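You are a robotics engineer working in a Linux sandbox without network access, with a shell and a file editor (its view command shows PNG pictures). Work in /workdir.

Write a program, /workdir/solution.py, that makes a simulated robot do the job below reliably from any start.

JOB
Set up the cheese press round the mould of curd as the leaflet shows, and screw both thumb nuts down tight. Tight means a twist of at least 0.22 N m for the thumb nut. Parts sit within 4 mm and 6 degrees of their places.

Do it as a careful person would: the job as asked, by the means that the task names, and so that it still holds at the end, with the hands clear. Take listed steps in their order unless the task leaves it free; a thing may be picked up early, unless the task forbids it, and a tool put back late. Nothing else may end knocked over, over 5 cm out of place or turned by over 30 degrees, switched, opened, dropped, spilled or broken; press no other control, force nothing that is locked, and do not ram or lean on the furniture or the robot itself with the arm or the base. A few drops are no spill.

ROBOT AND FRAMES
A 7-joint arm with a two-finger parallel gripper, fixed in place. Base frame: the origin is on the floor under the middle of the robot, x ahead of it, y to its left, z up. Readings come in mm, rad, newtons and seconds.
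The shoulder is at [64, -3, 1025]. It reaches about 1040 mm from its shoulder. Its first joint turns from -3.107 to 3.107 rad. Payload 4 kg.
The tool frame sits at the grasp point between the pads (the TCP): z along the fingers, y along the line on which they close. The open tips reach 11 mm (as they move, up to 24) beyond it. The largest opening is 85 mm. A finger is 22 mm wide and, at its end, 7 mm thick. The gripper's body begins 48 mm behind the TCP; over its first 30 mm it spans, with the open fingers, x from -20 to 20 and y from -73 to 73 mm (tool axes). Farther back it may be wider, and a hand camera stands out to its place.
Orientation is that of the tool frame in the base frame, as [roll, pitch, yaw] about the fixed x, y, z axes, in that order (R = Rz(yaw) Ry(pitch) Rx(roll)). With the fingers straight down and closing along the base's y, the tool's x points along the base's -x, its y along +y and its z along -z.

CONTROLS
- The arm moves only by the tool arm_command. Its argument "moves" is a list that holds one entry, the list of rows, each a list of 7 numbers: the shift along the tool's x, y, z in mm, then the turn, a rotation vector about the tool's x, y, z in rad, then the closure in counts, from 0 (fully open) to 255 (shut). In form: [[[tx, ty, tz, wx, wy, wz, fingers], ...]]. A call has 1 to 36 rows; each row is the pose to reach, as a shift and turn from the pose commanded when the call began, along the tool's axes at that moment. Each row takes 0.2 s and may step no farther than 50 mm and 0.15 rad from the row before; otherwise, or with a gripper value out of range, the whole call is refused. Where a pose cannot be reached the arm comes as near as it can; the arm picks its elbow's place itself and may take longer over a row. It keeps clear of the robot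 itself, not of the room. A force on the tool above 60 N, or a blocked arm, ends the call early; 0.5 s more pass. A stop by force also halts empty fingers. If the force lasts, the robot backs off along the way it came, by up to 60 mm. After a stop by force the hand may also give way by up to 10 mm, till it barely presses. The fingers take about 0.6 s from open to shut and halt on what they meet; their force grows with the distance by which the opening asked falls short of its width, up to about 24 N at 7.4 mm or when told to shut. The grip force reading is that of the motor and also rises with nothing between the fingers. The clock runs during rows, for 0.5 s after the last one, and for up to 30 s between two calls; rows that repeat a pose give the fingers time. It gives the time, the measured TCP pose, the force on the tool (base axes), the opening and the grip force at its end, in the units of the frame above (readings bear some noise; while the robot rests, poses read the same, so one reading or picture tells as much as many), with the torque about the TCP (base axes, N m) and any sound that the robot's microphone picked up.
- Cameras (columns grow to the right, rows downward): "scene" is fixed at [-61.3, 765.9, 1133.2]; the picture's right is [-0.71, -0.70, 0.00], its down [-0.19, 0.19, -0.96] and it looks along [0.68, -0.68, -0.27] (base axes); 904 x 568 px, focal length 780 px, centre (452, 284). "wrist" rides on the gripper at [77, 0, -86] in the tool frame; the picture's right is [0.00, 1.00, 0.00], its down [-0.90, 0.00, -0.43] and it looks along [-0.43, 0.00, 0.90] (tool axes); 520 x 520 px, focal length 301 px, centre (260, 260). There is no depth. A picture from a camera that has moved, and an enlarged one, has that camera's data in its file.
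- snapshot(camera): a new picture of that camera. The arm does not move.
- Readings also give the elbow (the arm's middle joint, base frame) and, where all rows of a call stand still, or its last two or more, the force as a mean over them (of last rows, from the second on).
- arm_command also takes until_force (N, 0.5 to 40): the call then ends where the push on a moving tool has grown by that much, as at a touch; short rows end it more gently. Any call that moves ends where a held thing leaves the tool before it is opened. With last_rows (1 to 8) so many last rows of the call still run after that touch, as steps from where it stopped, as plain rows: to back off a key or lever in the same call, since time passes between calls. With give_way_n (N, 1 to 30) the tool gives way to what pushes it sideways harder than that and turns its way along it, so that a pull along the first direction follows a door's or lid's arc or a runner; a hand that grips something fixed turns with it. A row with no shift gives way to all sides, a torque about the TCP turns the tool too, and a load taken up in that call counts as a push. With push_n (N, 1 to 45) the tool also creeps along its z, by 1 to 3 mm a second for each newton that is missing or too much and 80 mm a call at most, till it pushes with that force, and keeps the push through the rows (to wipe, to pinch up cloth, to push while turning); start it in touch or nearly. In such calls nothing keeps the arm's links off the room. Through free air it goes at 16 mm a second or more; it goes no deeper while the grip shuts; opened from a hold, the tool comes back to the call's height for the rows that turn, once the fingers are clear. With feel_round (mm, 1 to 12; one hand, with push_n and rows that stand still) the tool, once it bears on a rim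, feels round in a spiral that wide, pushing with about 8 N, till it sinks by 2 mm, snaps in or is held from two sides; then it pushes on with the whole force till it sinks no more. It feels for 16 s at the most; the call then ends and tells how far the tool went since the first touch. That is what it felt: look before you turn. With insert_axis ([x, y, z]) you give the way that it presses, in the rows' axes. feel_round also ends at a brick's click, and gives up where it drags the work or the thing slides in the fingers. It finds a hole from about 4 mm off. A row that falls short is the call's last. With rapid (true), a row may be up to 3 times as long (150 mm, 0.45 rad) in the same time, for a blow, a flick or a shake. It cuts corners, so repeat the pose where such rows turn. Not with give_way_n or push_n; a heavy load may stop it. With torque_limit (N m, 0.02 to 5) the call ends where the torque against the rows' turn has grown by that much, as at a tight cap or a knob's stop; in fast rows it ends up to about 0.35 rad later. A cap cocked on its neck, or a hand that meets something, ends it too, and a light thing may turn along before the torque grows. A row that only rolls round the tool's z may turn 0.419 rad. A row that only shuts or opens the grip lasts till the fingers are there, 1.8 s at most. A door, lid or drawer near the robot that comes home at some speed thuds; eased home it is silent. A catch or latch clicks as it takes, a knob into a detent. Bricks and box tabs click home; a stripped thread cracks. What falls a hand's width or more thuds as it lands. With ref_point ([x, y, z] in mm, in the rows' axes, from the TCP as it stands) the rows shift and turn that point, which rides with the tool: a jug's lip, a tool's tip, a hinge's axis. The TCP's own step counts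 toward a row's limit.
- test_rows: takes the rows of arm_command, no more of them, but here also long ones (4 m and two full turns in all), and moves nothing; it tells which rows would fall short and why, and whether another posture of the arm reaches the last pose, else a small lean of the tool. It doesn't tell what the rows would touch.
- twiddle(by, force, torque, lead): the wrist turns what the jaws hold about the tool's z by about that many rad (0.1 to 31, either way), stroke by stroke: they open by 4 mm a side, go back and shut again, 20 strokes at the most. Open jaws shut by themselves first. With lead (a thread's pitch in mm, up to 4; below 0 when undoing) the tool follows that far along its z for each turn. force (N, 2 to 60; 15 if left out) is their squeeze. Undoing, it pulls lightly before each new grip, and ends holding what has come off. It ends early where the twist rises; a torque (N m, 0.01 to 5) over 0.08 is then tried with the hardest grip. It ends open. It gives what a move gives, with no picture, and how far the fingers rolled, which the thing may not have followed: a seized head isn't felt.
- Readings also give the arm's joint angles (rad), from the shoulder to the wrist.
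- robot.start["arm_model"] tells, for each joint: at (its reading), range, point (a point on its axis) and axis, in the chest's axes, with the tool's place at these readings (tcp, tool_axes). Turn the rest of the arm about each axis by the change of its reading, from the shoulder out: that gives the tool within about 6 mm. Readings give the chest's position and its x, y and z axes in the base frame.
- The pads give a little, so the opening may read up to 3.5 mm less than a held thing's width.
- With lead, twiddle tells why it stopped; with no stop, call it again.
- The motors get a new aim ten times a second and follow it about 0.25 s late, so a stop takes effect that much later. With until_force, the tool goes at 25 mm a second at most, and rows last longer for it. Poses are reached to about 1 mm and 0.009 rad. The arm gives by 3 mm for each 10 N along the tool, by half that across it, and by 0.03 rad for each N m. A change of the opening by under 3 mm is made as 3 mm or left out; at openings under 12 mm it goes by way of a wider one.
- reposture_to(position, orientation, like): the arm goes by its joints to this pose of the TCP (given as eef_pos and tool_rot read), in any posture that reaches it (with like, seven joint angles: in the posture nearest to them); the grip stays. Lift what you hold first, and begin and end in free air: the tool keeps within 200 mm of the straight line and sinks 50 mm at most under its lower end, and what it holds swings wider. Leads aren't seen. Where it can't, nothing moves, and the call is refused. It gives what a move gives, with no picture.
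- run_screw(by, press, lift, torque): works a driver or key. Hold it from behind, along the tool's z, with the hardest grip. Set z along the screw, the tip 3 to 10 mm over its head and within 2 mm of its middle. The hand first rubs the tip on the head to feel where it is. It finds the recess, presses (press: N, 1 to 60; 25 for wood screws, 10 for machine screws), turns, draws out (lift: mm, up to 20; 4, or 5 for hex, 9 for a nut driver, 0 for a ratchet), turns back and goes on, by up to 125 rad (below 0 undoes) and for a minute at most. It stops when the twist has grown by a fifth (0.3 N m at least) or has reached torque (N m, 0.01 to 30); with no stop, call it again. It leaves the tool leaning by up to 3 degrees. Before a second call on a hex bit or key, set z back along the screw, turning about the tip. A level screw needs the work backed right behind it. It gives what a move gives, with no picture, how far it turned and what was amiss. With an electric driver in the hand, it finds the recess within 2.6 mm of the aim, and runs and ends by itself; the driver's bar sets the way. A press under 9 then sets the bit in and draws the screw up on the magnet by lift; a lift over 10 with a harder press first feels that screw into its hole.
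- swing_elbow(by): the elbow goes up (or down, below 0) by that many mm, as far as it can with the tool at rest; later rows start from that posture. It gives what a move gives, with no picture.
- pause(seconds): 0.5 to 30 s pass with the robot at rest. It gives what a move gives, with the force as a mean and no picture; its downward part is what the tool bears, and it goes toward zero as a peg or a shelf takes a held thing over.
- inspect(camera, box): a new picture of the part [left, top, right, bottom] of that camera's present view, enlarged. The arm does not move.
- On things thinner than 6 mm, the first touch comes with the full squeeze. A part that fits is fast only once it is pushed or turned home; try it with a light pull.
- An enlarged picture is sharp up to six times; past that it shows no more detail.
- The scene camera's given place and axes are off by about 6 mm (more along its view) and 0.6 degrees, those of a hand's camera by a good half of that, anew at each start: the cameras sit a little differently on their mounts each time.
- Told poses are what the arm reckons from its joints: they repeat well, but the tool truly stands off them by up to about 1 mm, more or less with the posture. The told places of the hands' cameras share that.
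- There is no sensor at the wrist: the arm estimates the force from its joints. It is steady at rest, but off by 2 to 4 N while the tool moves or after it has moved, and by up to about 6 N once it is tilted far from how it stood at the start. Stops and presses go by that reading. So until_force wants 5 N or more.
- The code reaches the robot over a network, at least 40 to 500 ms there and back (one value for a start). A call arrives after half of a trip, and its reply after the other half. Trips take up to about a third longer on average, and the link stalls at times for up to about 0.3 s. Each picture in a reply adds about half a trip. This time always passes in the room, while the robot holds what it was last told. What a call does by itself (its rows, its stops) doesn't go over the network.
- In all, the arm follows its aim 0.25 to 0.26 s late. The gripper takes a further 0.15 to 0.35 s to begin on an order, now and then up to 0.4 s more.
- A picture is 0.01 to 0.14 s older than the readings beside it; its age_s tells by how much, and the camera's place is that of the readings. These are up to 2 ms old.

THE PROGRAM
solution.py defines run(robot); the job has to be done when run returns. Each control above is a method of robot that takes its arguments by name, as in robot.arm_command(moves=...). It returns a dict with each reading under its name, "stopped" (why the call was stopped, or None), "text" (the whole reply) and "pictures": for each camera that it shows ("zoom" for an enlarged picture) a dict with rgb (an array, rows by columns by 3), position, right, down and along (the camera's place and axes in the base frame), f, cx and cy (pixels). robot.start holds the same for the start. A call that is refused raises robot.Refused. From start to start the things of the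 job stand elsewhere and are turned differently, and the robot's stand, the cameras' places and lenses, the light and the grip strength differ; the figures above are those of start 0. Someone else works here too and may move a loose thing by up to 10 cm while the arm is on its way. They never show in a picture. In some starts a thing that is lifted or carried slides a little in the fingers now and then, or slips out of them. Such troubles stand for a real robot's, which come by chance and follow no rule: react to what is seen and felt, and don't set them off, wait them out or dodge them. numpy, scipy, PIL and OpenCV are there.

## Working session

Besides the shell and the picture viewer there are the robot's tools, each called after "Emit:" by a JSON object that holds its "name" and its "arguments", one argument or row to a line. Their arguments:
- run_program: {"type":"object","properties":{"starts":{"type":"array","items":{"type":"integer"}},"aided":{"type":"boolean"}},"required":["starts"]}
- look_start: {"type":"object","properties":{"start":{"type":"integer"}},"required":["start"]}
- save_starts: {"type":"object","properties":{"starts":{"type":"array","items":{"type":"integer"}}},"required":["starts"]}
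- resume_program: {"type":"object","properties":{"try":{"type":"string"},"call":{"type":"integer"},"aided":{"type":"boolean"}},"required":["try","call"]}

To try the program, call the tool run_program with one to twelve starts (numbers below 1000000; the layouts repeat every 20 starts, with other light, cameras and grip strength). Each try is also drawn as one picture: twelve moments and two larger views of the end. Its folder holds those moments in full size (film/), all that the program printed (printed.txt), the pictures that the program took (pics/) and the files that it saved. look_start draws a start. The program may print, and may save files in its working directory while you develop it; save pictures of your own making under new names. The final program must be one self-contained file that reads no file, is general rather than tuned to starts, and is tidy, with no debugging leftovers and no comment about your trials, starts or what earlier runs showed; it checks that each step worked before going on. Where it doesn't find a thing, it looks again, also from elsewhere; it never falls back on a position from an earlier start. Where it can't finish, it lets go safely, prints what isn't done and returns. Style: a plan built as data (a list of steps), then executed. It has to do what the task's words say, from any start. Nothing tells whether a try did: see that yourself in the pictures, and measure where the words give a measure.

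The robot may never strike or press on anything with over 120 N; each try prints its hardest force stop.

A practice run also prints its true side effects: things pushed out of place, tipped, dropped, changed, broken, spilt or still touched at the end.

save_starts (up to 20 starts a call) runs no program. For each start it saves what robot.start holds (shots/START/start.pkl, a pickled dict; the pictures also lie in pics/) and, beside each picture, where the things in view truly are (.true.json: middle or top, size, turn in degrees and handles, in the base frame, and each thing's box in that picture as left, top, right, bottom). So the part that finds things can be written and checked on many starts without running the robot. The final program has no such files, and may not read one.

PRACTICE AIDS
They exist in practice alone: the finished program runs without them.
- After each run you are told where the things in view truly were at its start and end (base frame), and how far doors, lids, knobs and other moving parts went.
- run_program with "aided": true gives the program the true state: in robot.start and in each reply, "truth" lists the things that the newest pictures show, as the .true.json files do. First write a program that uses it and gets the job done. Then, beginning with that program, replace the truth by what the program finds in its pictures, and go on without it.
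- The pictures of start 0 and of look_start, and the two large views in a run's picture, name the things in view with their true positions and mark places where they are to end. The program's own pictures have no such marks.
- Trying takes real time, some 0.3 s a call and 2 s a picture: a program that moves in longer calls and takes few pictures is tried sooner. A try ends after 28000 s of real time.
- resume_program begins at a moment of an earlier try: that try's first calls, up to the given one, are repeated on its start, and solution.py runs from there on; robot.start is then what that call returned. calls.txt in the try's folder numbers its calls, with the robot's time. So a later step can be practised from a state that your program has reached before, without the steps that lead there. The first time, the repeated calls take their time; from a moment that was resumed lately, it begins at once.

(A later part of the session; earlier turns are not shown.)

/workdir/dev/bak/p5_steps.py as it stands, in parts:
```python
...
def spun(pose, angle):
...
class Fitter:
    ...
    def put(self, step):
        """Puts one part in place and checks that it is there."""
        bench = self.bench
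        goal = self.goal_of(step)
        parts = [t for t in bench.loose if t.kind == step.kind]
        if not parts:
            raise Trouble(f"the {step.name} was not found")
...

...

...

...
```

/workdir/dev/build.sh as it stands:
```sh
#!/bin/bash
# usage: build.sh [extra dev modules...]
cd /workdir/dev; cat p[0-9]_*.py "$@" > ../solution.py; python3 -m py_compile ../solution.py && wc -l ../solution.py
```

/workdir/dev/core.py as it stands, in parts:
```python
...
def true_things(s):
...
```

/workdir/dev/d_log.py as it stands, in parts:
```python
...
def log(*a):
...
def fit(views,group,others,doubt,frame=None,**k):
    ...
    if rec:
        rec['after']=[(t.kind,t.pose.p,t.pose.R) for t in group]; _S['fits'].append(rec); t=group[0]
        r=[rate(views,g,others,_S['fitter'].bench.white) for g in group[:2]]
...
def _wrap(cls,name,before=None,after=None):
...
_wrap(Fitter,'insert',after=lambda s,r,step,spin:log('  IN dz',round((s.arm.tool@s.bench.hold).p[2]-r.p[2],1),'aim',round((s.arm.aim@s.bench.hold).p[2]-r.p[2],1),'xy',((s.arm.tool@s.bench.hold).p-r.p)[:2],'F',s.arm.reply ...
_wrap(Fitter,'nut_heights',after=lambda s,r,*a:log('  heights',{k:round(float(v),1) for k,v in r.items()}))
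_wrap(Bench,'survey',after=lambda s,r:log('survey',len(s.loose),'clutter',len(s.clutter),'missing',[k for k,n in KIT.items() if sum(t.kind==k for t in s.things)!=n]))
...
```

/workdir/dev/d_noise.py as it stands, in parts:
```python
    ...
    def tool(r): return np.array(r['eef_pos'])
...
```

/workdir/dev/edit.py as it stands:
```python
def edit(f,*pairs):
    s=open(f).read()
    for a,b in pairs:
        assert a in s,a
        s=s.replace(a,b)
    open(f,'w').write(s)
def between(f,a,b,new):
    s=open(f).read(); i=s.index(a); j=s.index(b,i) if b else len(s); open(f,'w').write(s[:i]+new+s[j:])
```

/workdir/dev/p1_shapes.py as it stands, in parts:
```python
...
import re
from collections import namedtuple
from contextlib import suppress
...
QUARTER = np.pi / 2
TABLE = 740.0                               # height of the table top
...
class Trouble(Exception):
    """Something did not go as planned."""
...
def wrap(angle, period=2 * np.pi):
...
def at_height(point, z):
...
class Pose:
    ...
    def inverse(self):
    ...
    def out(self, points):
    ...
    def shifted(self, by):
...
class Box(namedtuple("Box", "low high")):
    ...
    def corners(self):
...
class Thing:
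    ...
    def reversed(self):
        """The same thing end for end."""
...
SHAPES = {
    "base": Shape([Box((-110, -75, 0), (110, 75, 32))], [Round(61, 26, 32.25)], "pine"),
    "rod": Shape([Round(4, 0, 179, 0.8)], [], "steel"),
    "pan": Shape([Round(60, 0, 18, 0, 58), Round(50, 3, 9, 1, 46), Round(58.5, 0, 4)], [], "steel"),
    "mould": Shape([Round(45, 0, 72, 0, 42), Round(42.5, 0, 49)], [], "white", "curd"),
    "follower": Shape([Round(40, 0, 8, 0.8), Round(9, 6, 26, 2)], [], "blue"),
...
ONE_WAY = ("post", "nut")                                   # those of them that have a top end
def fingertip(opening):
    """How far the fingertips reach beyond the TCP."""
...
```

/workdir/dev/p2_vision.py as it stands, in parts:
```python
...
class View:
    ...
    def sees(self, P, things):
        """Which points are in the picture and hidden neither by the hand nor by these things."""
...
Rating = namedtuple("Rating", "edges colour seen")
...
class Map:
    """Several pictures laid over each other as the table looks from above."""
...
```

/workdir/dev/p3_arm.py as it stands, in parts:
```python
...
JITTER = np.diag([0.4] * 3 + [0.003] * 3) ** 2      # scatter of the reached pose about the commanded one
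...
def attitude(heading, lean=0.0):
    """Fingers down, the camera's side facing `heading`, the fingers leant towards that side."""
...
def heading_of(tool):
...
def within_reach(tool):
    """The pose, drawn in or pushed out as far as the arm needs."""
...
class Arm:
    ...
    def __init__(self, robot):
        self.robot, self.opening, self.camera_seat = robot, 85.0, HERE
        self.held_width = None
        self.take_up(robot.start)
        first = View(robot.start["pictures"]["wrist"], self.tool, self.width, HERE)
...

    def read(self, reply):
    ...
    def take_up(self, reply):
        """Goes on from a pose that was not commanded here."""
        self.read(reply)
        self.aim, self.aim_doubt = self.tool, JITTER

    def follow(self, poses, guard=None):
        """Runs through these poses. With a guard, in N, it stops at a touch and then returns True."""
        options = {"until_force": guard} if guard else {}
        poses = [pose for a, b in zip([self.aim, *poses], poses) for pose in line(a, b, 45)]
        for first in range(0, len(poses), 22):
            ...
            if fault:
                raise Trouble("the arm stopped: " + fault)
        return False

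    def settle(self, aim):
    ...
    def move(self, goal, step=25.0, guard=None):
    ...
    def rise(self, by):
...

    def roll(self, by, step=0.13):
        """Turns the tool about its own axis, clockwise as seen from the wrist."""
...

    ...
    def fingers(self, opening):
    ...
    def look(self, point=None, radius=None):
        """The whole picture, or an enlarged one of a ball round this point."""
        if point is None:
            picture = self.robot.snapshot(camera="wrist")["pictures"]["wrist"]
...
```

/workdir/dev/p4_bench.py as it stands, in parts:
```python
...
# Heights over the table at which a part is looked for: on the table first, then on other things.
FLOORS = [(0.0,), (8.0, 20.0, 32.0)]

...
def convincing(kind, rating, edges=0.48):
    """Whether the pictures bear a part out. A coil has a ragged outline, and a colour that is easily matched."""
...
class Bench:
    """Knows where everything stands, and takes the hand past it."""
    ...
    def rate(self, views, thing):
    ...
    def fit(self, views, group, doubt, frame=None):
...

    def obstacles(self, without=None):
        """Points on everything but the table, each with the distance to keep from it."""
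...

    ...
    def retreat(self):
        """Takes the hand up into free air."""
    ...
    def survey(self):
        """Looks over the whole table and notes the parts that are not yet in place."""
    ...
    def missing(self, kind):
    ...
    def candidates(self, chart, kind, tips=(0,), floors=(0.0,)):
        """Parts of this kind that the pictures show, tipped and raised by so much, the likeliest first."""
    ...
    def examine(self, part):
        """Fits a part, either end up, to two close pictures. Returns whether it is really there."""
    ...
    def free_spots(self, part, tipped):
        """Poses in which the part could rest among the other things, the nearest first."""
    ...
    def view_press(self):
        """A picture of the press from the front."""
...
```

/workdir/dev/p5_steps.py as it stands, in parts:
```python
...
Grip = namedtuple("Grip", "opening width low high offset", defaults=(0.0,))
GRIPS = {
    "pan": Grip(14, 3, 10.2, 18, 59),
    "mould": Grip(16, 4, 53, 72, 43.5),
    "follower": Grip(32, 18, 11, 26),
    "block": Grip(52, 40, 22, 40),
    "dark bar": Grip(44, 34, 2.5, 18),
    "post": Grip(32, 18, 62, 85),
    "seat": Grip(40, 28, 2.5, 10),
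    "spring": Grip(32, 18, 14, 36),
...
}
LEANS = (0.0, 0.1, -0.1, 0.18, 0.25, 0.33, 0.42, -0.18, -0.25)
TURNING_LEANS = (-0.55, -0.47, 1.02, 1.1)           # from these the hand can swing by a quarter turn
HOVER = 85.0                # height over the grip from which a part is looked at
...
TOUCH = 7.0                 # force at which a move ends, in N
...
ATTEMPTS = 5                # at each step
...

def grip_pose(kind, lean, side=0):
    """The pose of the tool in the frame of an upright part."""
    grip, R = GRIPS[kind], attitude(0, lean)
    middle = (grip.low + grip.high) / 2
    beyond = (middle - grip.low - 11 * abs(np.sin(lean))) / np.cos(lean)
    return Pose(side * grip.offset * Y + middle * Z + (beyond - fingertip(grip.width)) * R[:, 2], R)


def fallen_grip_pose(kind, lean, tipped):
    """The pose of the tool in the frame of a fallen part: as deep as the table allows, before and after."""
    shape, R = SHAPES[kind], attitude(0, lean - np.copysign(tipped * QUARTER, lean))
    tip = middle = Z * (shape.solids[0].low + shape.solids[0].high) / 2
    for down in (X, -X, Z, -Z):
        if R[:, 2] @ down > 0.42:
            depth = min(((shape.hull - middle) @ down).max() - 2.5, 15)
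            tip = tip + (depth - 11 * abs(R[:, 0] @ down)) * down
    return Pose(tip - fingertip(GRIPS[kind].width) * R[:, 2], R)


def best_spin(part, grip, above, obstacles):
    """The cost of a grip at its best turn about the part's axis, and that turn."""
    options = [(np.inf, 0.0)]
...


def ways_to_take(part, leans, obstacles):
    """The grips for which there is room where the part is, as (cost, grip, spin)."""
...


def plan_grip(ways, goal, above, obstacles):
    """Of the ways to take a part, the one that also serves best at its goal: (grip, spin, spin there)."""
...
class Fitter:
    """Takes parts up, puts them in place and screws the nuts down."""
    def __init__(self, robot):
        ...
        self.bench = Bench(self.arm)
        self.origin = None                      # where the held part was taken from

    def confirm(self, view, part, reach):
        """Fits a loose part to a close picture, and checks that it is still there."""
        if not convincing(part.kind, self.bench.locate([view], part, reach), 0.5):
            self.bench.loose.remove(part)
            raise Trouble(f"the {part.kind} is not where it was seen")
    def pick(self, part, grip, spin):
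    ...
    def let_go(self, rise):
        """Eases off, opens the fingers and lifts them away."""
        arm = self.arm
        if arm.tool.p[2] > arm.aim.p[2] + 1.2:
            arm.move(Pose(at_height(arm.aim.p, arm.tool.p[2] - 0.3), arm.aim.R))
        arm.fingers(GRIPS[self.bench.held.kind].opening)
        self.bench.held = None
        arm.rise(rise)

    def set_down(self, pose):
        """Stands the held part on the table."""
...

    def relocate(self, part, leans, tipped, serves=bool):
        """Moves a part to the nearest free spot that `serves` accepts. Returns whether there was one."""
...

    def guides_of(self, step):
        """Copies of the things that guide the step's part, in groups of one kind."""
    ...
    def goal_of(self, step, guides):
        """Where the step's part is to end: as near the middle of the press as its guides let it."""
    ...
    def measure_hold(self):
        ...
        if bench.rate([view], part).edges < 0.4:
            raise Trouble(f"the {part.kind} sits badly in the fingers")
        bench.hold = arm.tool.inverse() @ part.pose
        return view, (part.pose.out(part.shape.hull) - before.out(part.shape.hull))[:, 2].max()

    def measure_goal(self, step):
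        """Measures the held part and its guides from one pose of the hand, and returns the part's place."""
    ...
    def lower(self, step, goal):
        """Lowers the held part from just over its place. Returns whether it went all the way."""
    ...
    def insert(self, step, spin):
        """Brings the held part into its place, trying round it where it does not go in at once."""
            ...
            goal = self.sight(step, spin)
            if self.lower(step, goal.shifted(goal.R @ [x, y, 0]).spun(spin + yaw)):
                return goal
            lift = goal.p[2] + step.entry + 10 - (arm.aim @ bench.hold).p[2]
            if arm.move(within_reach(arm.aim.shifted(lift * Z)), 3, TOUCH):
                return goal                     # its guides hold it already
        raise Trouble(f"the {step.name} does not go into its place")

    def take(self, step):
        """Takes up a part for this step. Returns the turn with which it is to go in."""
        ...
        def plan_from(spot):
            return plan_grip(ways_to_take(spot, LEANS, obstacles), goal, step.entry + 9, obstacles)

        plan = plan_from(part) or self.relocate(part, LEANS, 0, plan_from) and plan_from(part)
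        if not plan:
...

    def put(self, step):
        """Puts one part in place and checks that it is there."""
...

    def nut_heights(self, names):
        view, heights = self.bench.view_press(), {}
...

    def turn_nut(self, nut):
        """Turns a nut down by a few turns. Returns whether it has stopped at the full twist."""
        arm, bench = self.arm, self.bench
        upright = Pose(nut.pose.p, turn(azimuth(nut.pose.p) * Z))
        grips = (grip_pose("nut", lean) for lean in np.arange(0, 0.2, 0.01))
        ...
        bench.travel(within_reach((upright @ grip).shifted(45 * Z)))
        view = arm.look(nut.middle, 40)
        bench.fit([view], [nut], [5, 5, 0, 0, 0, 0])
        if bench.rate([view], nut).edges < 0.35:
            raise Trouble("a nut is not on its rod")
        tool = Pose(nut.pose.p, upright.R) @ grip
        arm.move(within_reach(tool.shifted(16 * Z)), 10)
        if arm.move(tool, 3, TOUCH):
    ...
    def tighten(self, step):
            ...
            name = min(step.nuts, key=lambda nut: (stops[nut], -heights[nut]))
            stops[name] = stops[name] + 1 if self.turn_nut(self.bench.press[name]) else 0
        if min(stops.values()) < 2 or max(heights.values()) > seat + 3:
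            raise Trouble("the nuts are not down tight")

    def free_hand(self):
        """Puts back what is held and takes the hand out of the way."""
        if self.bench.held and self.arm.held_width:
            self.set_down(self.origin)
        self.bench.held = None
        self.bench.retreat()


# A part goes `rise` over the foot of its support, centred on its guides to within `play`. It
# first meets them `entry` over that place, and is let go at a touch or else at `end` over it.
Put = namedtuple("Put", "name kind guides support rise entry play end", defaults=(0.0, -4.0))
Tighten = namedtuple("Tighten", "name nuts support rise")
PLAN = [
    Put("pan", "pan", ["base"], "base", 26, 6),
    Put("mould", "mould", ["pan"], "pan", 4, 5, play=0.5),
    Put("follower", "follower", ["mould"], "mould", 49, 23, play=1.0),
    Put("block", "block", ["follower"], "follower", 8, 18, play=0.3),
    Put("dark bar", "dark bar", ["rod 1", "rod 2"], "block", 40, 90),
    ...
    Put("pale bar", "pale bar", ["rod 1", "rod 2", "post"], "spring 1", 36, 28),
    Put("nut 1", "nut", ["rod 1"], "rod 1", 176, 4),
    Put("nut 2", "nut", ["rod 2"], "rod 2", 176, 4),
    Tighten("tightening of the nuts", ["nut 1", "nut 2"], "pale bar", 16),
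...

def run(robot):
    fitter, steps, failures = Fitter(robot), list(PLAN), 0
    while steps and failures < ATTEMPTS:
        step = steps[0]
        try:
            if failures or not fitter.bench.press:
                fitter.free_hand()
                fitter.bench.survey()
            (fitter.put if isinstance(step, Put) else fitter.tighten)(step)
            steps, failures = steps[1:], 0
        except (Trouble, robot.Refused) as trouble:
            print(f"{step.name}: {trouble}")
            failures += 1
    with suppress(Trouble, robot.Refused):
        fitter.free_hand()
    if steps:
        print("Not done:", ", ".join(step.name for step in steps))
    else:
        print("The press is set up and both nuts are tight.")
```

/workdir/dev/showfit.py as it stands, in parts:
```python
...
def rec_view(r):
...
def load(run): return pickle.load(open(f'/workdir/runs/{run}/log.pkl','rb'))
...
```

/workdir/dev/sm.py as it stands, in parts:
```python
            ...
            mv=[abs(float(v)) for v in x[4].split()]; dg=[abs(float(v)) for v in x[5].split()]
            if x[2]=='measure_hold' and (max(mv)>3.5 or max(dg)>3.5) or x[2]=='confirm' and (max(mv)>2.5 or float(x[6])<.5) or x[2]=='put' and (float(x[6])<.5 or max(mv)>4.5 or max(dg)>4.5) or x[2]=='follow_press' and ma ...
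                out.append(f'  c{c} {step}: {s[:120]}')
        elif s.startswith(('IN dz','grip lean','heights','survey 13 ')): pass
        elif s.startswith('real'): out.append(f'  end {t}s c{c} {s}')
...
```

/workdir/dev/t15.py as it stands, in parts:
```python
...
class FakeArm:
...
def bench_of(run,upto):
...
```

```bash
cd /workdir/dev; cat /workdir/runs/029_start41/printed.txt /workdir/runs/030_start41/printed.txt | cut -c1-330; python3 --version; cp -r /workdir/dev /workdir/dev_bak_$(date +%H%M)
cat > e1.py <<'EOF'
from edit import *
edit('p3_arm.py',
('''        self.held_width = None
        self.take_up(robot.start)''','''        self.held_width = None
        self.take_up(robot.start)'''),
('''        self.read(reply)
        self.aim, self.aim_doubt = self.tool, JITTER
''','''        self.read(reply)
        self.aim, self.aim_doubt, self.resting = self.tool, JITTER, False
'''),
('''        options = {"until_force": guard} if guard else {}
''','''        options, still = {"until_force": guard} if guard else {}, all(pose is self.aim for pose in poses)
'''),
('''                raise Trouble("the arm stopped: " + fault)
        return False
''','''                raise Trouble("the arm stopped: " + fault)
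        return False
'''),
('''            self.read(reply)
            touched =''','''            self.read(reply)
            self.resting = still
            touched ='''),
('''        """The whole picture, or an enlarged one of a ball round this point."""
''','''        """The whole picture, or an enlarged one of a ball round this point, once the arm has come to rest."""
        if not self.resting:
            self.follow([self.aim])
'''))
between('p5_steps.py','def grip_pose(','def best_spin(','''def grip_pose(kind, lean, side=0):
    """The pose of the tool in the frame of an upright part. Leant pads bear with their low corners."""
    grip, R = GRIPS[kind], attitude(0, lean)
    half, slope = (grip.high - grip.low) / 2, max(abs(np.sin(lean)), 0.01)
    corner = min(11, half / 2 / slope)
    tip = [np.sign(lean) * (11 - corner), 0, (half - corner * slope) / np.cos(lean) - fingertip(grip.width)]
    return Pose(side * grip.offset * Y + (grip.low + half) * Z + R @ tip, R)


def fallen_grip_pose(kind, lean):
    """The pose of the tool in the frame of a fallen part: as deep as the table allows, before and after."""
    shape, R = SHAPES[kind], attitude(0, lean)
    tip = middle = Z * (shape.solids[0].low + shape.solids[0].high) / 2
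    for down in (X, -X, Z, -Z):
        if R[:, 2] @ down > 0.42:
            depth = min(((shape.hull - middle) @ down).max() - 2.5, 15)
            tip = tip + (depth - 11 * abs(R[:, 0] @ down)) * down
    return Pose(tip - fingertip(GRIPS[kind].width) * R[:, 2], R)


''')
between('p5_steps.py','def ways_to_take(','def plan_grip(','''def ways_to_take(part, obstacles, turning=False):
    """The grips for which there is room where the part is, as (cost, grip, spin)."""
    ways, tipped = [], part.pose.tipped
    if turning:
        leans = [lean + (tipped - 1) * np.pi for lean in TURNING_LEANS]
    else:
        leans = [lean + sign * tipped * QUARTER for lean in LEANS for sign in (1, -1)[:1 + tipped % 2]]
    for lean, side in itertools.product(leans, (1, -1) if GRIPS[part.kind].offset else (0,)):
        grip = fallen_grip_pose(part.kind, lean) if tipped else grip_pose(part.kind, lean, side)
        cost, spin = best_spin(part, grip, HOVER, obstacles)
        ways.append((cost + np.arccos(-(part.pose.spun(spin) @ grip).R[2, 2].clip(-1, 1)) * (6 if side else 1), grip, spin))
    return [way for way in ways if way[0] < np.inf]


''')
edit('p5_steps.py',
('"seat": Grip(40, 28, 2.5, 10)','"seat": Grip(40, 28, 2, 10)'),
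('LEANS = (0.0, 0.1, -0.1, 0.18, 0.25, 0.33, 0.42, -0.18, -0.25)','LEANS = (0.0, 0.1, -0.1, 0.18, 0.25, 0.33, 0.42, 0.5, -0.18, -0.25)'),
('ways_to_take(spot, LEANS, obstacles)','ways_to_take(spot, obstacles)'),
('self.relocate(part, LEANS, 0, plan_from)','self.relocate(part, serves=plan_from)'),
('''        if arm.tool.p[2] > arm.aim.p[2] + 1.2:
''','''        if abs(arm.tool.p[2] - arm.aim.p[2]) > 1.2:
'''))
between('p5_steps.py','    def relocate(','    def guides_of(','''    def relocate(self, part, turning=False, serves=bool):
        """Moves a part to the nearest free spot that `serves` accepts. Returns whether there was one."""
        obstacles = self.bench.obstacles(without=part)
        ways = ways_to_take(part, obstacles, turning)
        for spot in self.bench.free_spots(part, part.pose.tipped - turning) if ways else []:
            plan = plan_grip(ways, spot, 45, obstacles)
            if plan and serves(spot):
                self.pick(part, *plan[:2])
                self.arm.rise(40)
                self.set_down(spot.pose.spun(plan[2]))
                return True
        return False

    def stand_up(self, part):
        """Stands a fallen part up by quarter turns, first moving it to where there is room, if need be."""
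        bench, obstacles = self.bench, self.bench.obstacles(without=part)

        def can_turn(spot):
            return ways_to_take(spot, obstacles, turning=True)

        for _ in range(6):
            if not part.pose.tipped:
                return
            if part.kind not in ONE_WAY and not can_turn(part):
                part.pose = part.reversed().pose
            if not (self.relocate(part, turning=True) or self.relocate(part, serves=can_turn)):
                break
            bench.retreat()
            bench.loose.remove(part)
            if not bench.examine(part):
                break
            bench.loose.append(part)
        raise Trouble(f"the {part.kind} could not be stood up")

''')
EOF
python3 e1.py; ./build.sh
cat > t50.py <<'EOF'
from t15 import *
for run in ('025_start43','025_start45','025_start46','025_start49'):
    f,b,L=bench_of(run,6); b.loose=[]
    for n in (6,7):
        step=PLAN[n]; goal=Thing('seat',f.goal_of(step,f.guides_of(step))); ob=b.obstacles()
        print(run,step.name,[(lean,round(best_spin(goal,grip_pose('seat',lean),81,ob)[0],2)) for lean in (.33,.42,.5,.58)])
for k in GRIPS:
    for lean in (0,.18,.42):
        g=grip_pose(k,lean); tip=g.out(Z*fingertip(GRIPS[k].width)); print(k,lean,'corners',(tip-11*g.R[:,0])[[0,2]],(tip+11*g.R[:,0])[[0,2]],end=' | ')
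    print()
EOF
python3 t50.py
```

```text
start 614.1 None [662.8, 350.8, 989.7] [-2.0, 1.6, 1.2] 36.0 ["joints allow a turn about the tool's z of: [3.316, -3.142]"]
feel 625.3 stopped in row 2: it sank and bears again, or is held from two sides; the commanded pose is now the measured one [660.2, 352.1, 986.5] [-3.5, 1.5, 1.2] 35.6 ["joints allow a turn about the tool's z of: [3.316, -3.316]", 'the tool went since the first touch: [-2.5, 1.4, -3.3]']
rest 626.5 None [660.2, 352.1, 986.5] [-4.6, 1.8, 0.6] 35.6 []
pull 630.1 None [661.0, 351.2, 997.0] [-2.8, 1.4, -0.7] 35.6 ["joints allow a turn about the tool's z of: [3.316, -3.316]"]
rest 631.2 None [661.1, 351.2, 996.9] [-2.8, 1.3, -0.6] 35.6 []
start 578.0 stopped in row 13: the force on the tool changed by as much as was asked; the commanded pose now lies on the row's line, as far along as the tool got [632.1, 185.4, 985.1] [-4.4, 0.5, 0.3] 34.7 ["joints allow a turn about the tool's z of: [3.316, -3.491]"]
feel 590.0 None [632.0, 176.8, 985.3] [-5.8, 5.6, -0.1] 34.7 ["joints allow a turn about the tool's z of: [3.316, -3.491]", 'the tool went since the first touch: [-0.1, -8.7, 0.2]']
rest 591.1 None [631.9, 176.8, 985.3] [-5.9, 5.8, -0.3] 34.7 []
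pull 593.5 stopped in row 9: the force on the tool changed by as much as was asked; the commanded pose now lies on the row's line, as far along as the tool got [630.8, 177.0, 984.9] [-5.0, 0.4, 0.0] 34.7 ["joints allow a turn about the tool's z of: [3.316, -3.491]"]
rest 594.6 None [630.8, 177.0, 984.9] [-4.5, 0.3, -0.8] 34.7 []
Python 3.13.15
1377 ../solution.py
025_start43 seat 1 [(0.33, np.float64(1.68)), (0.42, np.float64(1.59)), (0.5, np.float64(1.4)), (0.58, np.float64(1.21))]
025_start43 seat 2 [(0.33, np.float64(1.79)), (0.42, np.float64(1.77)), (0.5, np.float64(1.56)), (0.58, np.float64(1.32))]
025_start45 seat 1 [(0.33, np.float64(1.65)), (0.42, np.float64(1.53)), (0.5, np.float64(1.32)), (0.58, np.float64(1.13))]
025_start45 seat 2 [(0.33, np.float64(1.84)), (0.42, np.float64(1.77)), (0.5, np.float64(1.6)), (0.58, np.float64(1.41))]
025_start46 seat 1 [(0.33, np.float64(1.69)), (0.42, np.float64(1.67)), (0.5, np.float64(1.53)), (0.58, np.float64(1.33))]
025_start46 seat 2 [(0.33, np.float64(1.71)), (0.42, np.float64(1.68)), (0.5, np.float64(1.54)), (0.58, np.float64(1.38))]
025_start49 seat 1 [(0.33, np.float64(1.62)), (0.42, np.float64(1.59)), (0.5, np.float64(1.41)), (0.58, np.float64(1.21))]
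025_start49 seat 2 [(0.33, np.float64(1.8)), (0.42, np.float64(1.76)), (0.5, np.float64(1.51)), (0.58, np.float64(1.3))]
pan 0 corners [-11.    10.31] [11.   10.31] | pan 0.18 corners [-10.36  10.2 ] [11.28 14.14] | pan 0.42 corners [-3.5 10.2] [16.59 19.17] | 
mould 0 corners [-11.    53.11] [11.   53.11] | mould 0.18 corners [-9.45 53.  ] [12.19 56.94] | mould 0.42 corners [-7.8 53. ] [12.28 61.97] | 
follower 0 corners [-11.    11.11] [11.   11.11] | follower 0.18 corners [-9.82 11.  ] [11.83 14.94] | follower 0.42 corners [-6.72 11.  ] [13.37 19.97] | 
block 0 corners [-11.    22.11] [11.   22.11] | block 0.18 corners [-9.54 22.  ] [12.1  25.94] | block 0.42 corners [-8.03 22.  ] [12.06 30.97] | 
dark bar 0 corners [-11.     2.61] [11.    2.61] | dark bar 0.18 corners [-9.77  2.5 ] [11.87  6.44] | dark bar 0.42 corners [-6.95  2.5 ] [13.14 11.47] | 
post 0 corners [-11.    62.11] [11.   62.11] | post 0.18 corners [-9.09 62.  ] [12.56 65.94] | post 0.42 corners [-6.91 62.  ] [13.18 70.97] | 
seat 0 corners [-11.     2.11] [11.    2.11] | seat 0.18 corners [-10.45   2.  ] [11.19  5.94] | seat 0.42 corners [-3.59  2.  ] [16.5  10.97] | 
spring 0 corners [-11.    14.11] [11.   14.11] | spring 0.18 corners [-9.18 14.  ] [12.47 17.94] | spring 0.42 corners [-7.13 14.  ] [12.95 22.97] | 
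pale bar 0 corners [-11.     2.61] [11.    2.61] | pale bar 0.18 corners [-9.95  2.5 ] [11.69  6.44] | pale bar 0.42 corners [-6.05  2.5 ] [14.04 11.47] | 
nut 0 corners [-11.     8.11] [11.    8.11] | nut 0.18 corners [-10.09   8.  ] [11.56 11.94] | nut 0.42 corners [-5.38  8.  ] [14.71 16.97] | 
```

```bash
cd /workdir/dev; cat > e2.py <<'EOF'
from edit import *
edit('p3_arm.py',
('''    def roll(self, by, step=0.13):''','''    def ease(self):
        """Stops pushing down or pulling up."""
        if abs(self.tool.p[2] - self.aim.p[2]) > 1.2:
            self.move(Pose(at_height(self.aim.p, self.tool.p[2] - 0.3), self.aim.R))

    def roll(self, by, step=0.13):'''))
edit('p4_bench.py',('FLOORS = [(0.0,), (8.0, 20.0, 32.0)]','FLOORS = [(0.0,), (8.0, 20.0, 32.0)]'))
edit('p5_steps.py',('0.42, 0.5, -0.18','0.42, -0.18'),
('''        arm = self.arm
        if abs(arm.tool.p[2] - arm.aim.p[2]) > 1.2:
            arm.move(Pose(at_height(arm.aim.p, arm.tool.p[2] - 0.3), arm.aim.R))
        arm.fingers(GRIPS[self.bench.held.kind].opening)
        self.bench.held = None
        arm.rise(rise)
''','''        self.arm.ease()
        self.arm.fingers(GRIPS[self.bench.held.kind].opening)
        self.bench.held = None
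        self.arm.rise(rise)
'''),
('''            raise Trouble(f"the {part.kind} sits badly in the fingers")
        bench.hold = arm.tool.inverse() @ part.pose
''','''            raise Trouble(f"the {part.kind} sits badly in the fingers")
        if part.kind == "nut":
            part.pose = bench.fit_lobes(view, part)
        bench.hold = arm.tool.inverse() @ part.pose
'''),
('''            if self.lower(step, goal.shifted(goal.R @ [x, y, 0]).spun(spin + yaw)):
                return goal
            lift = goal.p[2] + step.entry + 10 - (arm.aim @ bench.hold).p[2]
            if arm.move(within_reach(arm.aim.shifted(lift * Z)), 3, TOUCH):
                return goal                     # its guides hold it already
''','''            if self.lower(step, goal.shifted(goal.R @ [x, y, 0]).spun(spin + yaw)) and not step.threaded:
                return goal
            arm.ease()
            lift = goal.p[2] + step.entry + 10 - (arm.aim @ bench.hold).p[2]
            if arm.move(within_reach(arm.aim.shifted(lift * Z)), 0.7 if step.threaded else 3, TOUCH):
                return goal                     # its guides or the thread hold it against a light pull
'''))
between('p5_steps.py','    def put(self, step):','    def nut_heights(','''    def seen_in_place(self, step, pose):
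        """Looks for the step's part at this pose. Returns it as it is seen, and its rating if it sits properly."""
        bench, part = self.bench, Thing(step.kind, pose)
        bench.press[step.name] = part           # so that it keeps its place on a shifted press
        try:
            view = bench.view_press()
        finally:
            del bench.press[step.name]
        seen = Thing(step.kind, part.pose)
        bench.fit([view], [seen], [2, 2, 8, 0.06, 0.06, 0])
        sits = -10 < seen.pose.p[2] - part.pose.p[2] < 6
        return part if sits else seen, bench.rate([view], seen) if sits else Rating(0, 0, 0)

    def put(self, step):
        """Puts one part in place and checks that it is there."""
        bench, spin = self.bench, self.take(step)
        goal = self.insert(step, spin)
        self.let_go(max(step.entry + 10, 35))
        part, rating = self.seen_in_place(step, goal)
        if rating.edges < 0.3:
            bench.loose.append(part)
            raise Trouble(f"the {step.name} did not stay in its place")
        bench.press[step.name] = part

    def recover(self, step):
        """After a mishap: frees the hand and finds out anew where things are."""
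        bench, dropped = self.bench, self.bench.held and not self.arm.held_width
        self.free_hand()
        if dropped:                             # it may have slid down into its place
            part, rating = self.seen_in_place(step, self.goal_of(step, self.guides_of(step)))
            if convincing(step.kind, rating, 0.54) and rating.colour > 0.2:
                bench.press[step.name] = part
        bench.survey()

''')
edit('p5_steps.py',
('''    def turn_nut(self, nut):
        """Turns a nut down by a few turns. Returns whether it has stopped at the full twist."""
        arm, bench = self.arm, self.bench
''','''    def turn_nut(self, name):
        """Turns a nut down by a few turns. Returns whether it has stopped at the full twist."""
        arm, bench, nut = self.arm, self.bench, self.bench.press[name]
'''),
('''        view = arm.look(nut.middle, 40)
        bench.fit([view], [nut], [5, 5, 0, 0, 0, 0])
        if bench.rate([view], nut).edges < 0.35:
            raise Trouble("a nut is not on its rod")
''','''        view = arm.look(nut.middle, 40)
        bench.fit([view], [nut], [5, 5, 0, 0, 0, 0])
        if not convincing("nut", bench.rate([view], nut), 0.35):
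            del bench.press[name]
            raise Trouble(f"the {name} is not on its rod")
'''),
('self.turn_nut(self.bench.press[name])','self.turn_nut(name)'),
('''            raise Trouble("the nuts are not down tight")
''','''            raise Trouble("the nuts are not down tight")
        self.tightened.add(step.name)
'''),
('''        self.origin = None                      # where the held part was taken from
''','''        self.origin = None                      # where the held part was taken from
        self.tightened = set()

    def is_done(self, step):
        return step.name in self.bench.press or step.name in self.tightened
'''))
between('p5_steps.py','    def free_hand(self):','# A part goes `rise`','''    def free_hand(self):
        """Puts back what is held, or else sets it down where it is, and takes the hand out of the way."""
        arm, bench = self.arm, self.bench
        with suppress(Trouble):
            if arm.held_width:
                self.set_down(self.origin)
        with suppress(Trouble):
            if arm.held_width:
                arm.move(within_reach(Pose(at_height(arm.aim.p, TABLE + 25), arm.aim.R)), 3, TOUCH)
        if bench.held:
            self.let_go(10)
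        bench.retreat()


''')
edit('p5_steps.py',
('''Put = namedtuple("Put", "name kind guides support rise entry play end", defaults=(0.0, -4.0))''',
 '''Put = namedtuple("Put", "name kind guides support rise entry play end threaded", defaults=(0.0, -4.0, False))'''),
('"rod 1", 176, 4)','"rod 1", 176, 4, threaded=True)'),('"rod 2", 176, 4)','"rod 2", 176, 4, threaded=True)'))
between('p5_steps.py','def run(robot):',None,'''def run(robot):
    fitter, failures, surveyed = Fitter(robot), Counter(), False
    while (steps := [s for s in PLAN if not fitter.is_done(s)]) and failures[steps[0].name] < ATTEMPTS:
        step = steps[0]
        try:
            if surveyed:
                (fitter.put if isinstance(step, Put) else fitter.tighten)(step)
            else:
                fitter.recover(step)
                surveyed = True
        except (Trouble, robot.Refused) as trouble:
            print(f"{step.name}: {trouble}")
            failures[step.name] += 1
            surveyed = False
    with suppress(Trouble, robot.Refused):
        fitter.free_hand()
    if steps:
        print("Not done:", ", ".join(step.name for step in steps))
    else:
        print("The press is set up and both nuts are tight.")
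''')
edit('p1_shapes.py',('from collections import namedtuple','from collections import Counter, namedtuple'))
edit('p4_bench.py',('''    def obstacles(self, without=None):''','''    def fit_lobes(self, view, nut):
        """A nut's pose, found more exactly from the lobes of its knob."""
        rivals = [Thing("lobed nut", nut.pose.spun(angle)) for angle in np.arange(6) * np.pi / 24]
        for rival in rivals:
            fit([view], [rival], self.things, [1.5, 1.5, 2, 0.01, 0.04, 0.06], Pose(nut.middle, view.tool.R))
        best = max(rivals, key=lambda rival: rate([view], rival, self.things, self.white).edges).pose
        return best.spun(wrap(heading_of(nut.pose) - heading_of(best)))

    def obstacles(self, without=None):'''))
edit('d_log.py',("        rec['after']=","        if group[0].kind=='lobed nut': return\n        rec['after']="),
("_wrap(Fitter,'nut_heights'","_wrap(Bench,'fit_lobes',after=lambda s,r,view,nut:log('  lobes moved',(r.p-nut.pose.p)@view.tool.R))\n_wrap(Fitter,'recover',after=lambda s,r,step:step.name in s.bench.press and log('FOUND IN PLACE',step.name))\n_wrap(Fitter,'nut_heights'"))
edit('sm.py',("x[2]=='put'","x[2]=='seen_in_place'"),("'heights','survey 13 '","'heights','survey 13 ','lobes'"))
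EOF
python3 e2.py; ./build.sh d_log.py; python3 - <<'EOF'
import sys; sys.path.insert(0,'/workdir/dev')
from t36 import *
for run in RUNS[:2]+RUNS[4:]:
    L=load(run); c=L['charts'][0]; b=Bench(FakeArm()); b.white=L['white']; b.clutter=c['clutter']; T=TT(c['things']); b.press=dict(zip(('base','rod 1','rod 2'),T))
    ch=Map([rec_view(r) for r in c['views']],b.white); TH=true_things(int(run.split('start')[1])); b.loose=[t for t in TH if t.kind not in('post','spring','base')]
    C=b.candidates(ch,'post'); p=[t for t in TH if t.kind=='post'][0]
    print(run,[(round(float(np.linalg.norm(t.middle-p.middle)),1),'%.2f/%.2f'%b.rate(ch.views,t)[:2]) for t in C])
EOF
```

```text
1514 ../solution.py
023_start0 [(1.4, '0.73/0.66')]
023_start2 [(1.1, '0.76/0.65')]
024_start11 [(1.6, '0.68/0.70')]
024_start4 [(1.0, '0.71/0.58')]
024_start5 [(2.3, '0.70/0.61')]
024_start7 [(1.4, '0.77/0.63')]
024_start8 [(2.2, '0.71/0.60')]
```

```bash
cd /workdir/dev; cat t45.py; timeout 550 python3 t45.py 2>&1 | tail -30
```

```text
from t30 import *
import glob,os,collections
T=collections.defaultdict(list); A=collections.defaultdict(list)
for d in sorted(glob.glob('/workdir/runs/025_start*')+glob.glob('/workdir/runs/022_start2*')):
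    run=os.path.basename(d); L=load(run); prev=None
    for r in L['fits']:
        if r['who']!='put': continue
        v=rec_view(r); t=TT(r['after'])[0]; g=TT(r['group'])[0]; O=TT(r['others']); q=rate([v],t,O,L['white'])
        T[t.kind].append([q.edges,q.colour,np.hypot(*(t.middle-g.middle)[:2]),(t.middle-g.middle)[2],np.degrees(np.arccos(min(t.pose.R[2,2],1)))])
        if prev is not None and prev['step']!=r['step']:
            v=rec_view(prev); fit([v],[g],O,[2,2,8,.06,.06,0]); q=rate([v],g,O,L['white']); A[t.kind].append([q.edges,q.colour])
        prev=r
for k in T:
    a=np.array(T[k]); b=np.array(A[k] or [[0,0]])
    print(f'{k:9}',len(a),'edges',np.sort(a[:,0])[:3],'col',np.sort(a[:,1])[:2],'xy',np.sort(a[:,2])[-3:].round(1),'dz',a[:,3].min().round(1),a[:,3].max().round(1),'tilt',np.sort(a[:,4])[-3:].round(1),'| absent',b[np.argsort(b[:,0])[-2:]].ravel())
pan       17 edges [0.8  0.81 0.81] col [0.63 0.66] xy [1.7 2.1 2.8] dz -3.5 2.4 tilt [2.1 2.3 3. ] | absent [0 0]
mould     17 edges [0.77 0.77 0.78] col [0.4  0.47] xy [1.3 1.3 1.3] dz 0.3 3.5 tilt [1.1 1.2 1.2] | absent [0.65 0.1  0.65 0.11]
follower  17 edges [0.74 0.76 0.77] col [0.56 0.6 ] xy [1.3 1.3 1.4] dz 0.6 4.7 tilt [0.9 1.  1. ] | absent [0.65 0.   0.67 0.01]
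block     16 edges [0.86 0.86 0.86] col [0.24 0.26] xy [1.4 1.4 1.7] dz 1.0 3.7 tilt [0.7 0.7 0.9] | absent [0.35 0.   0.36 0.  ]
dark bar  15 edges [0.69 0.72 0.72] col [0.61 0.63] xy [1.7 1.8 4.6] dz -4.7 1.3 tilt [1.3 1.5 1.9] | absent [0.14 0.06 0.16 0.05]
post      16 edges [0.02 0.11 0.11] col [0.2 0.3] xy [1.7 1.8 1.9] dz -9.6 8.8 tilt [3.8 4.3 4.4] | absent [0.15 0.26 0.16 0.31]
seat      23 edges [0.57 0.57 0.58] col [0.45 0.45] xy [1.4 1.5 2.7] dz -5.0 4.7 tilt [2.2 2.3 2.6] | absent [0.23 0.21 0.34 0.2 ]
spring    19 edges [0.45 0.45 0.51] col [0.6  0.61] xy [1.4 1.5 1.6] dz -0.8 5.0 tilt [2.  2.  2.3] | absent [0.33 0.44 0.41 0.02]
pale bar  9 edges [0.66 0.67 0.68] col [0.42 0.43] xy [1.  1.1 1.2] dz -1.3 -0.0 tilt [0.7 1.1 1.5] | absent [0.24 0.01 0.27 0.09]
nut       18 edges [0.6  0.64 0.67] col [0.64 0.65] xy [1.  1.3 3.2] dz -0.8 2.2 tilt [1.8 2.  8.1] | absent [0.22 0.03 0.25 0.17]
```

```bash
cd /workdir/dev; cat > e3.py <<'EOF'
from edit import *
edit('p5_steps.py',
('''        bench, dropped = self.bench, self.bench.held and not self.arm.held_width
        self.free_hand()
        if dropped:                             # it may have slid down into its place
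''','''        bench = self.bench
        self.free_hand()
        if bench.press and isinstance(step, Put) and bench.missing(step.kind):      # it may have slid into its place
'''))
EOF
python3 e3.py; ./build.sh d_log.py; python3 - <<'EOF'
import sys; sys.path.insert(0,'/workdir/dev')
from t36 import *
for run in RUNS[:2]+RUNS[4:]:
    L=load(run); c=L['charts'][0]; T=TT(c['things']); V=[rec_view(r) for r in c['views']]; out=[]
    for v in V:
        g=Thing('pan',T[0].pose.shifted(26*Z))
        if not v.sees(g.pose.out(g.shape.hull),[]).all(): continue
        fit([v],[g],T[:3],[2,2,8,.06,.06,0]); out.append('%.2f/%.2f'%rate([v],g,T[:3],L['white'])[:2])
    print(run,out)
EOF
```

```text
1514 ../solution.py
023_start0 ['0.29/0.25', '0.32/0.32']
023_start2 ['0.30/0.17']
024_start11 ['0.24/0.23', '0.27/0.18']
024_start4 ['0.25/0.24']
024_start5 ['0.34/0.27', '0.26/0.25']
024_start7 ['0.36/0.24', '0.27/0.24']
024_start8 ['0.30/0.22', '0.27/0.24', '0.28/0.29']
```

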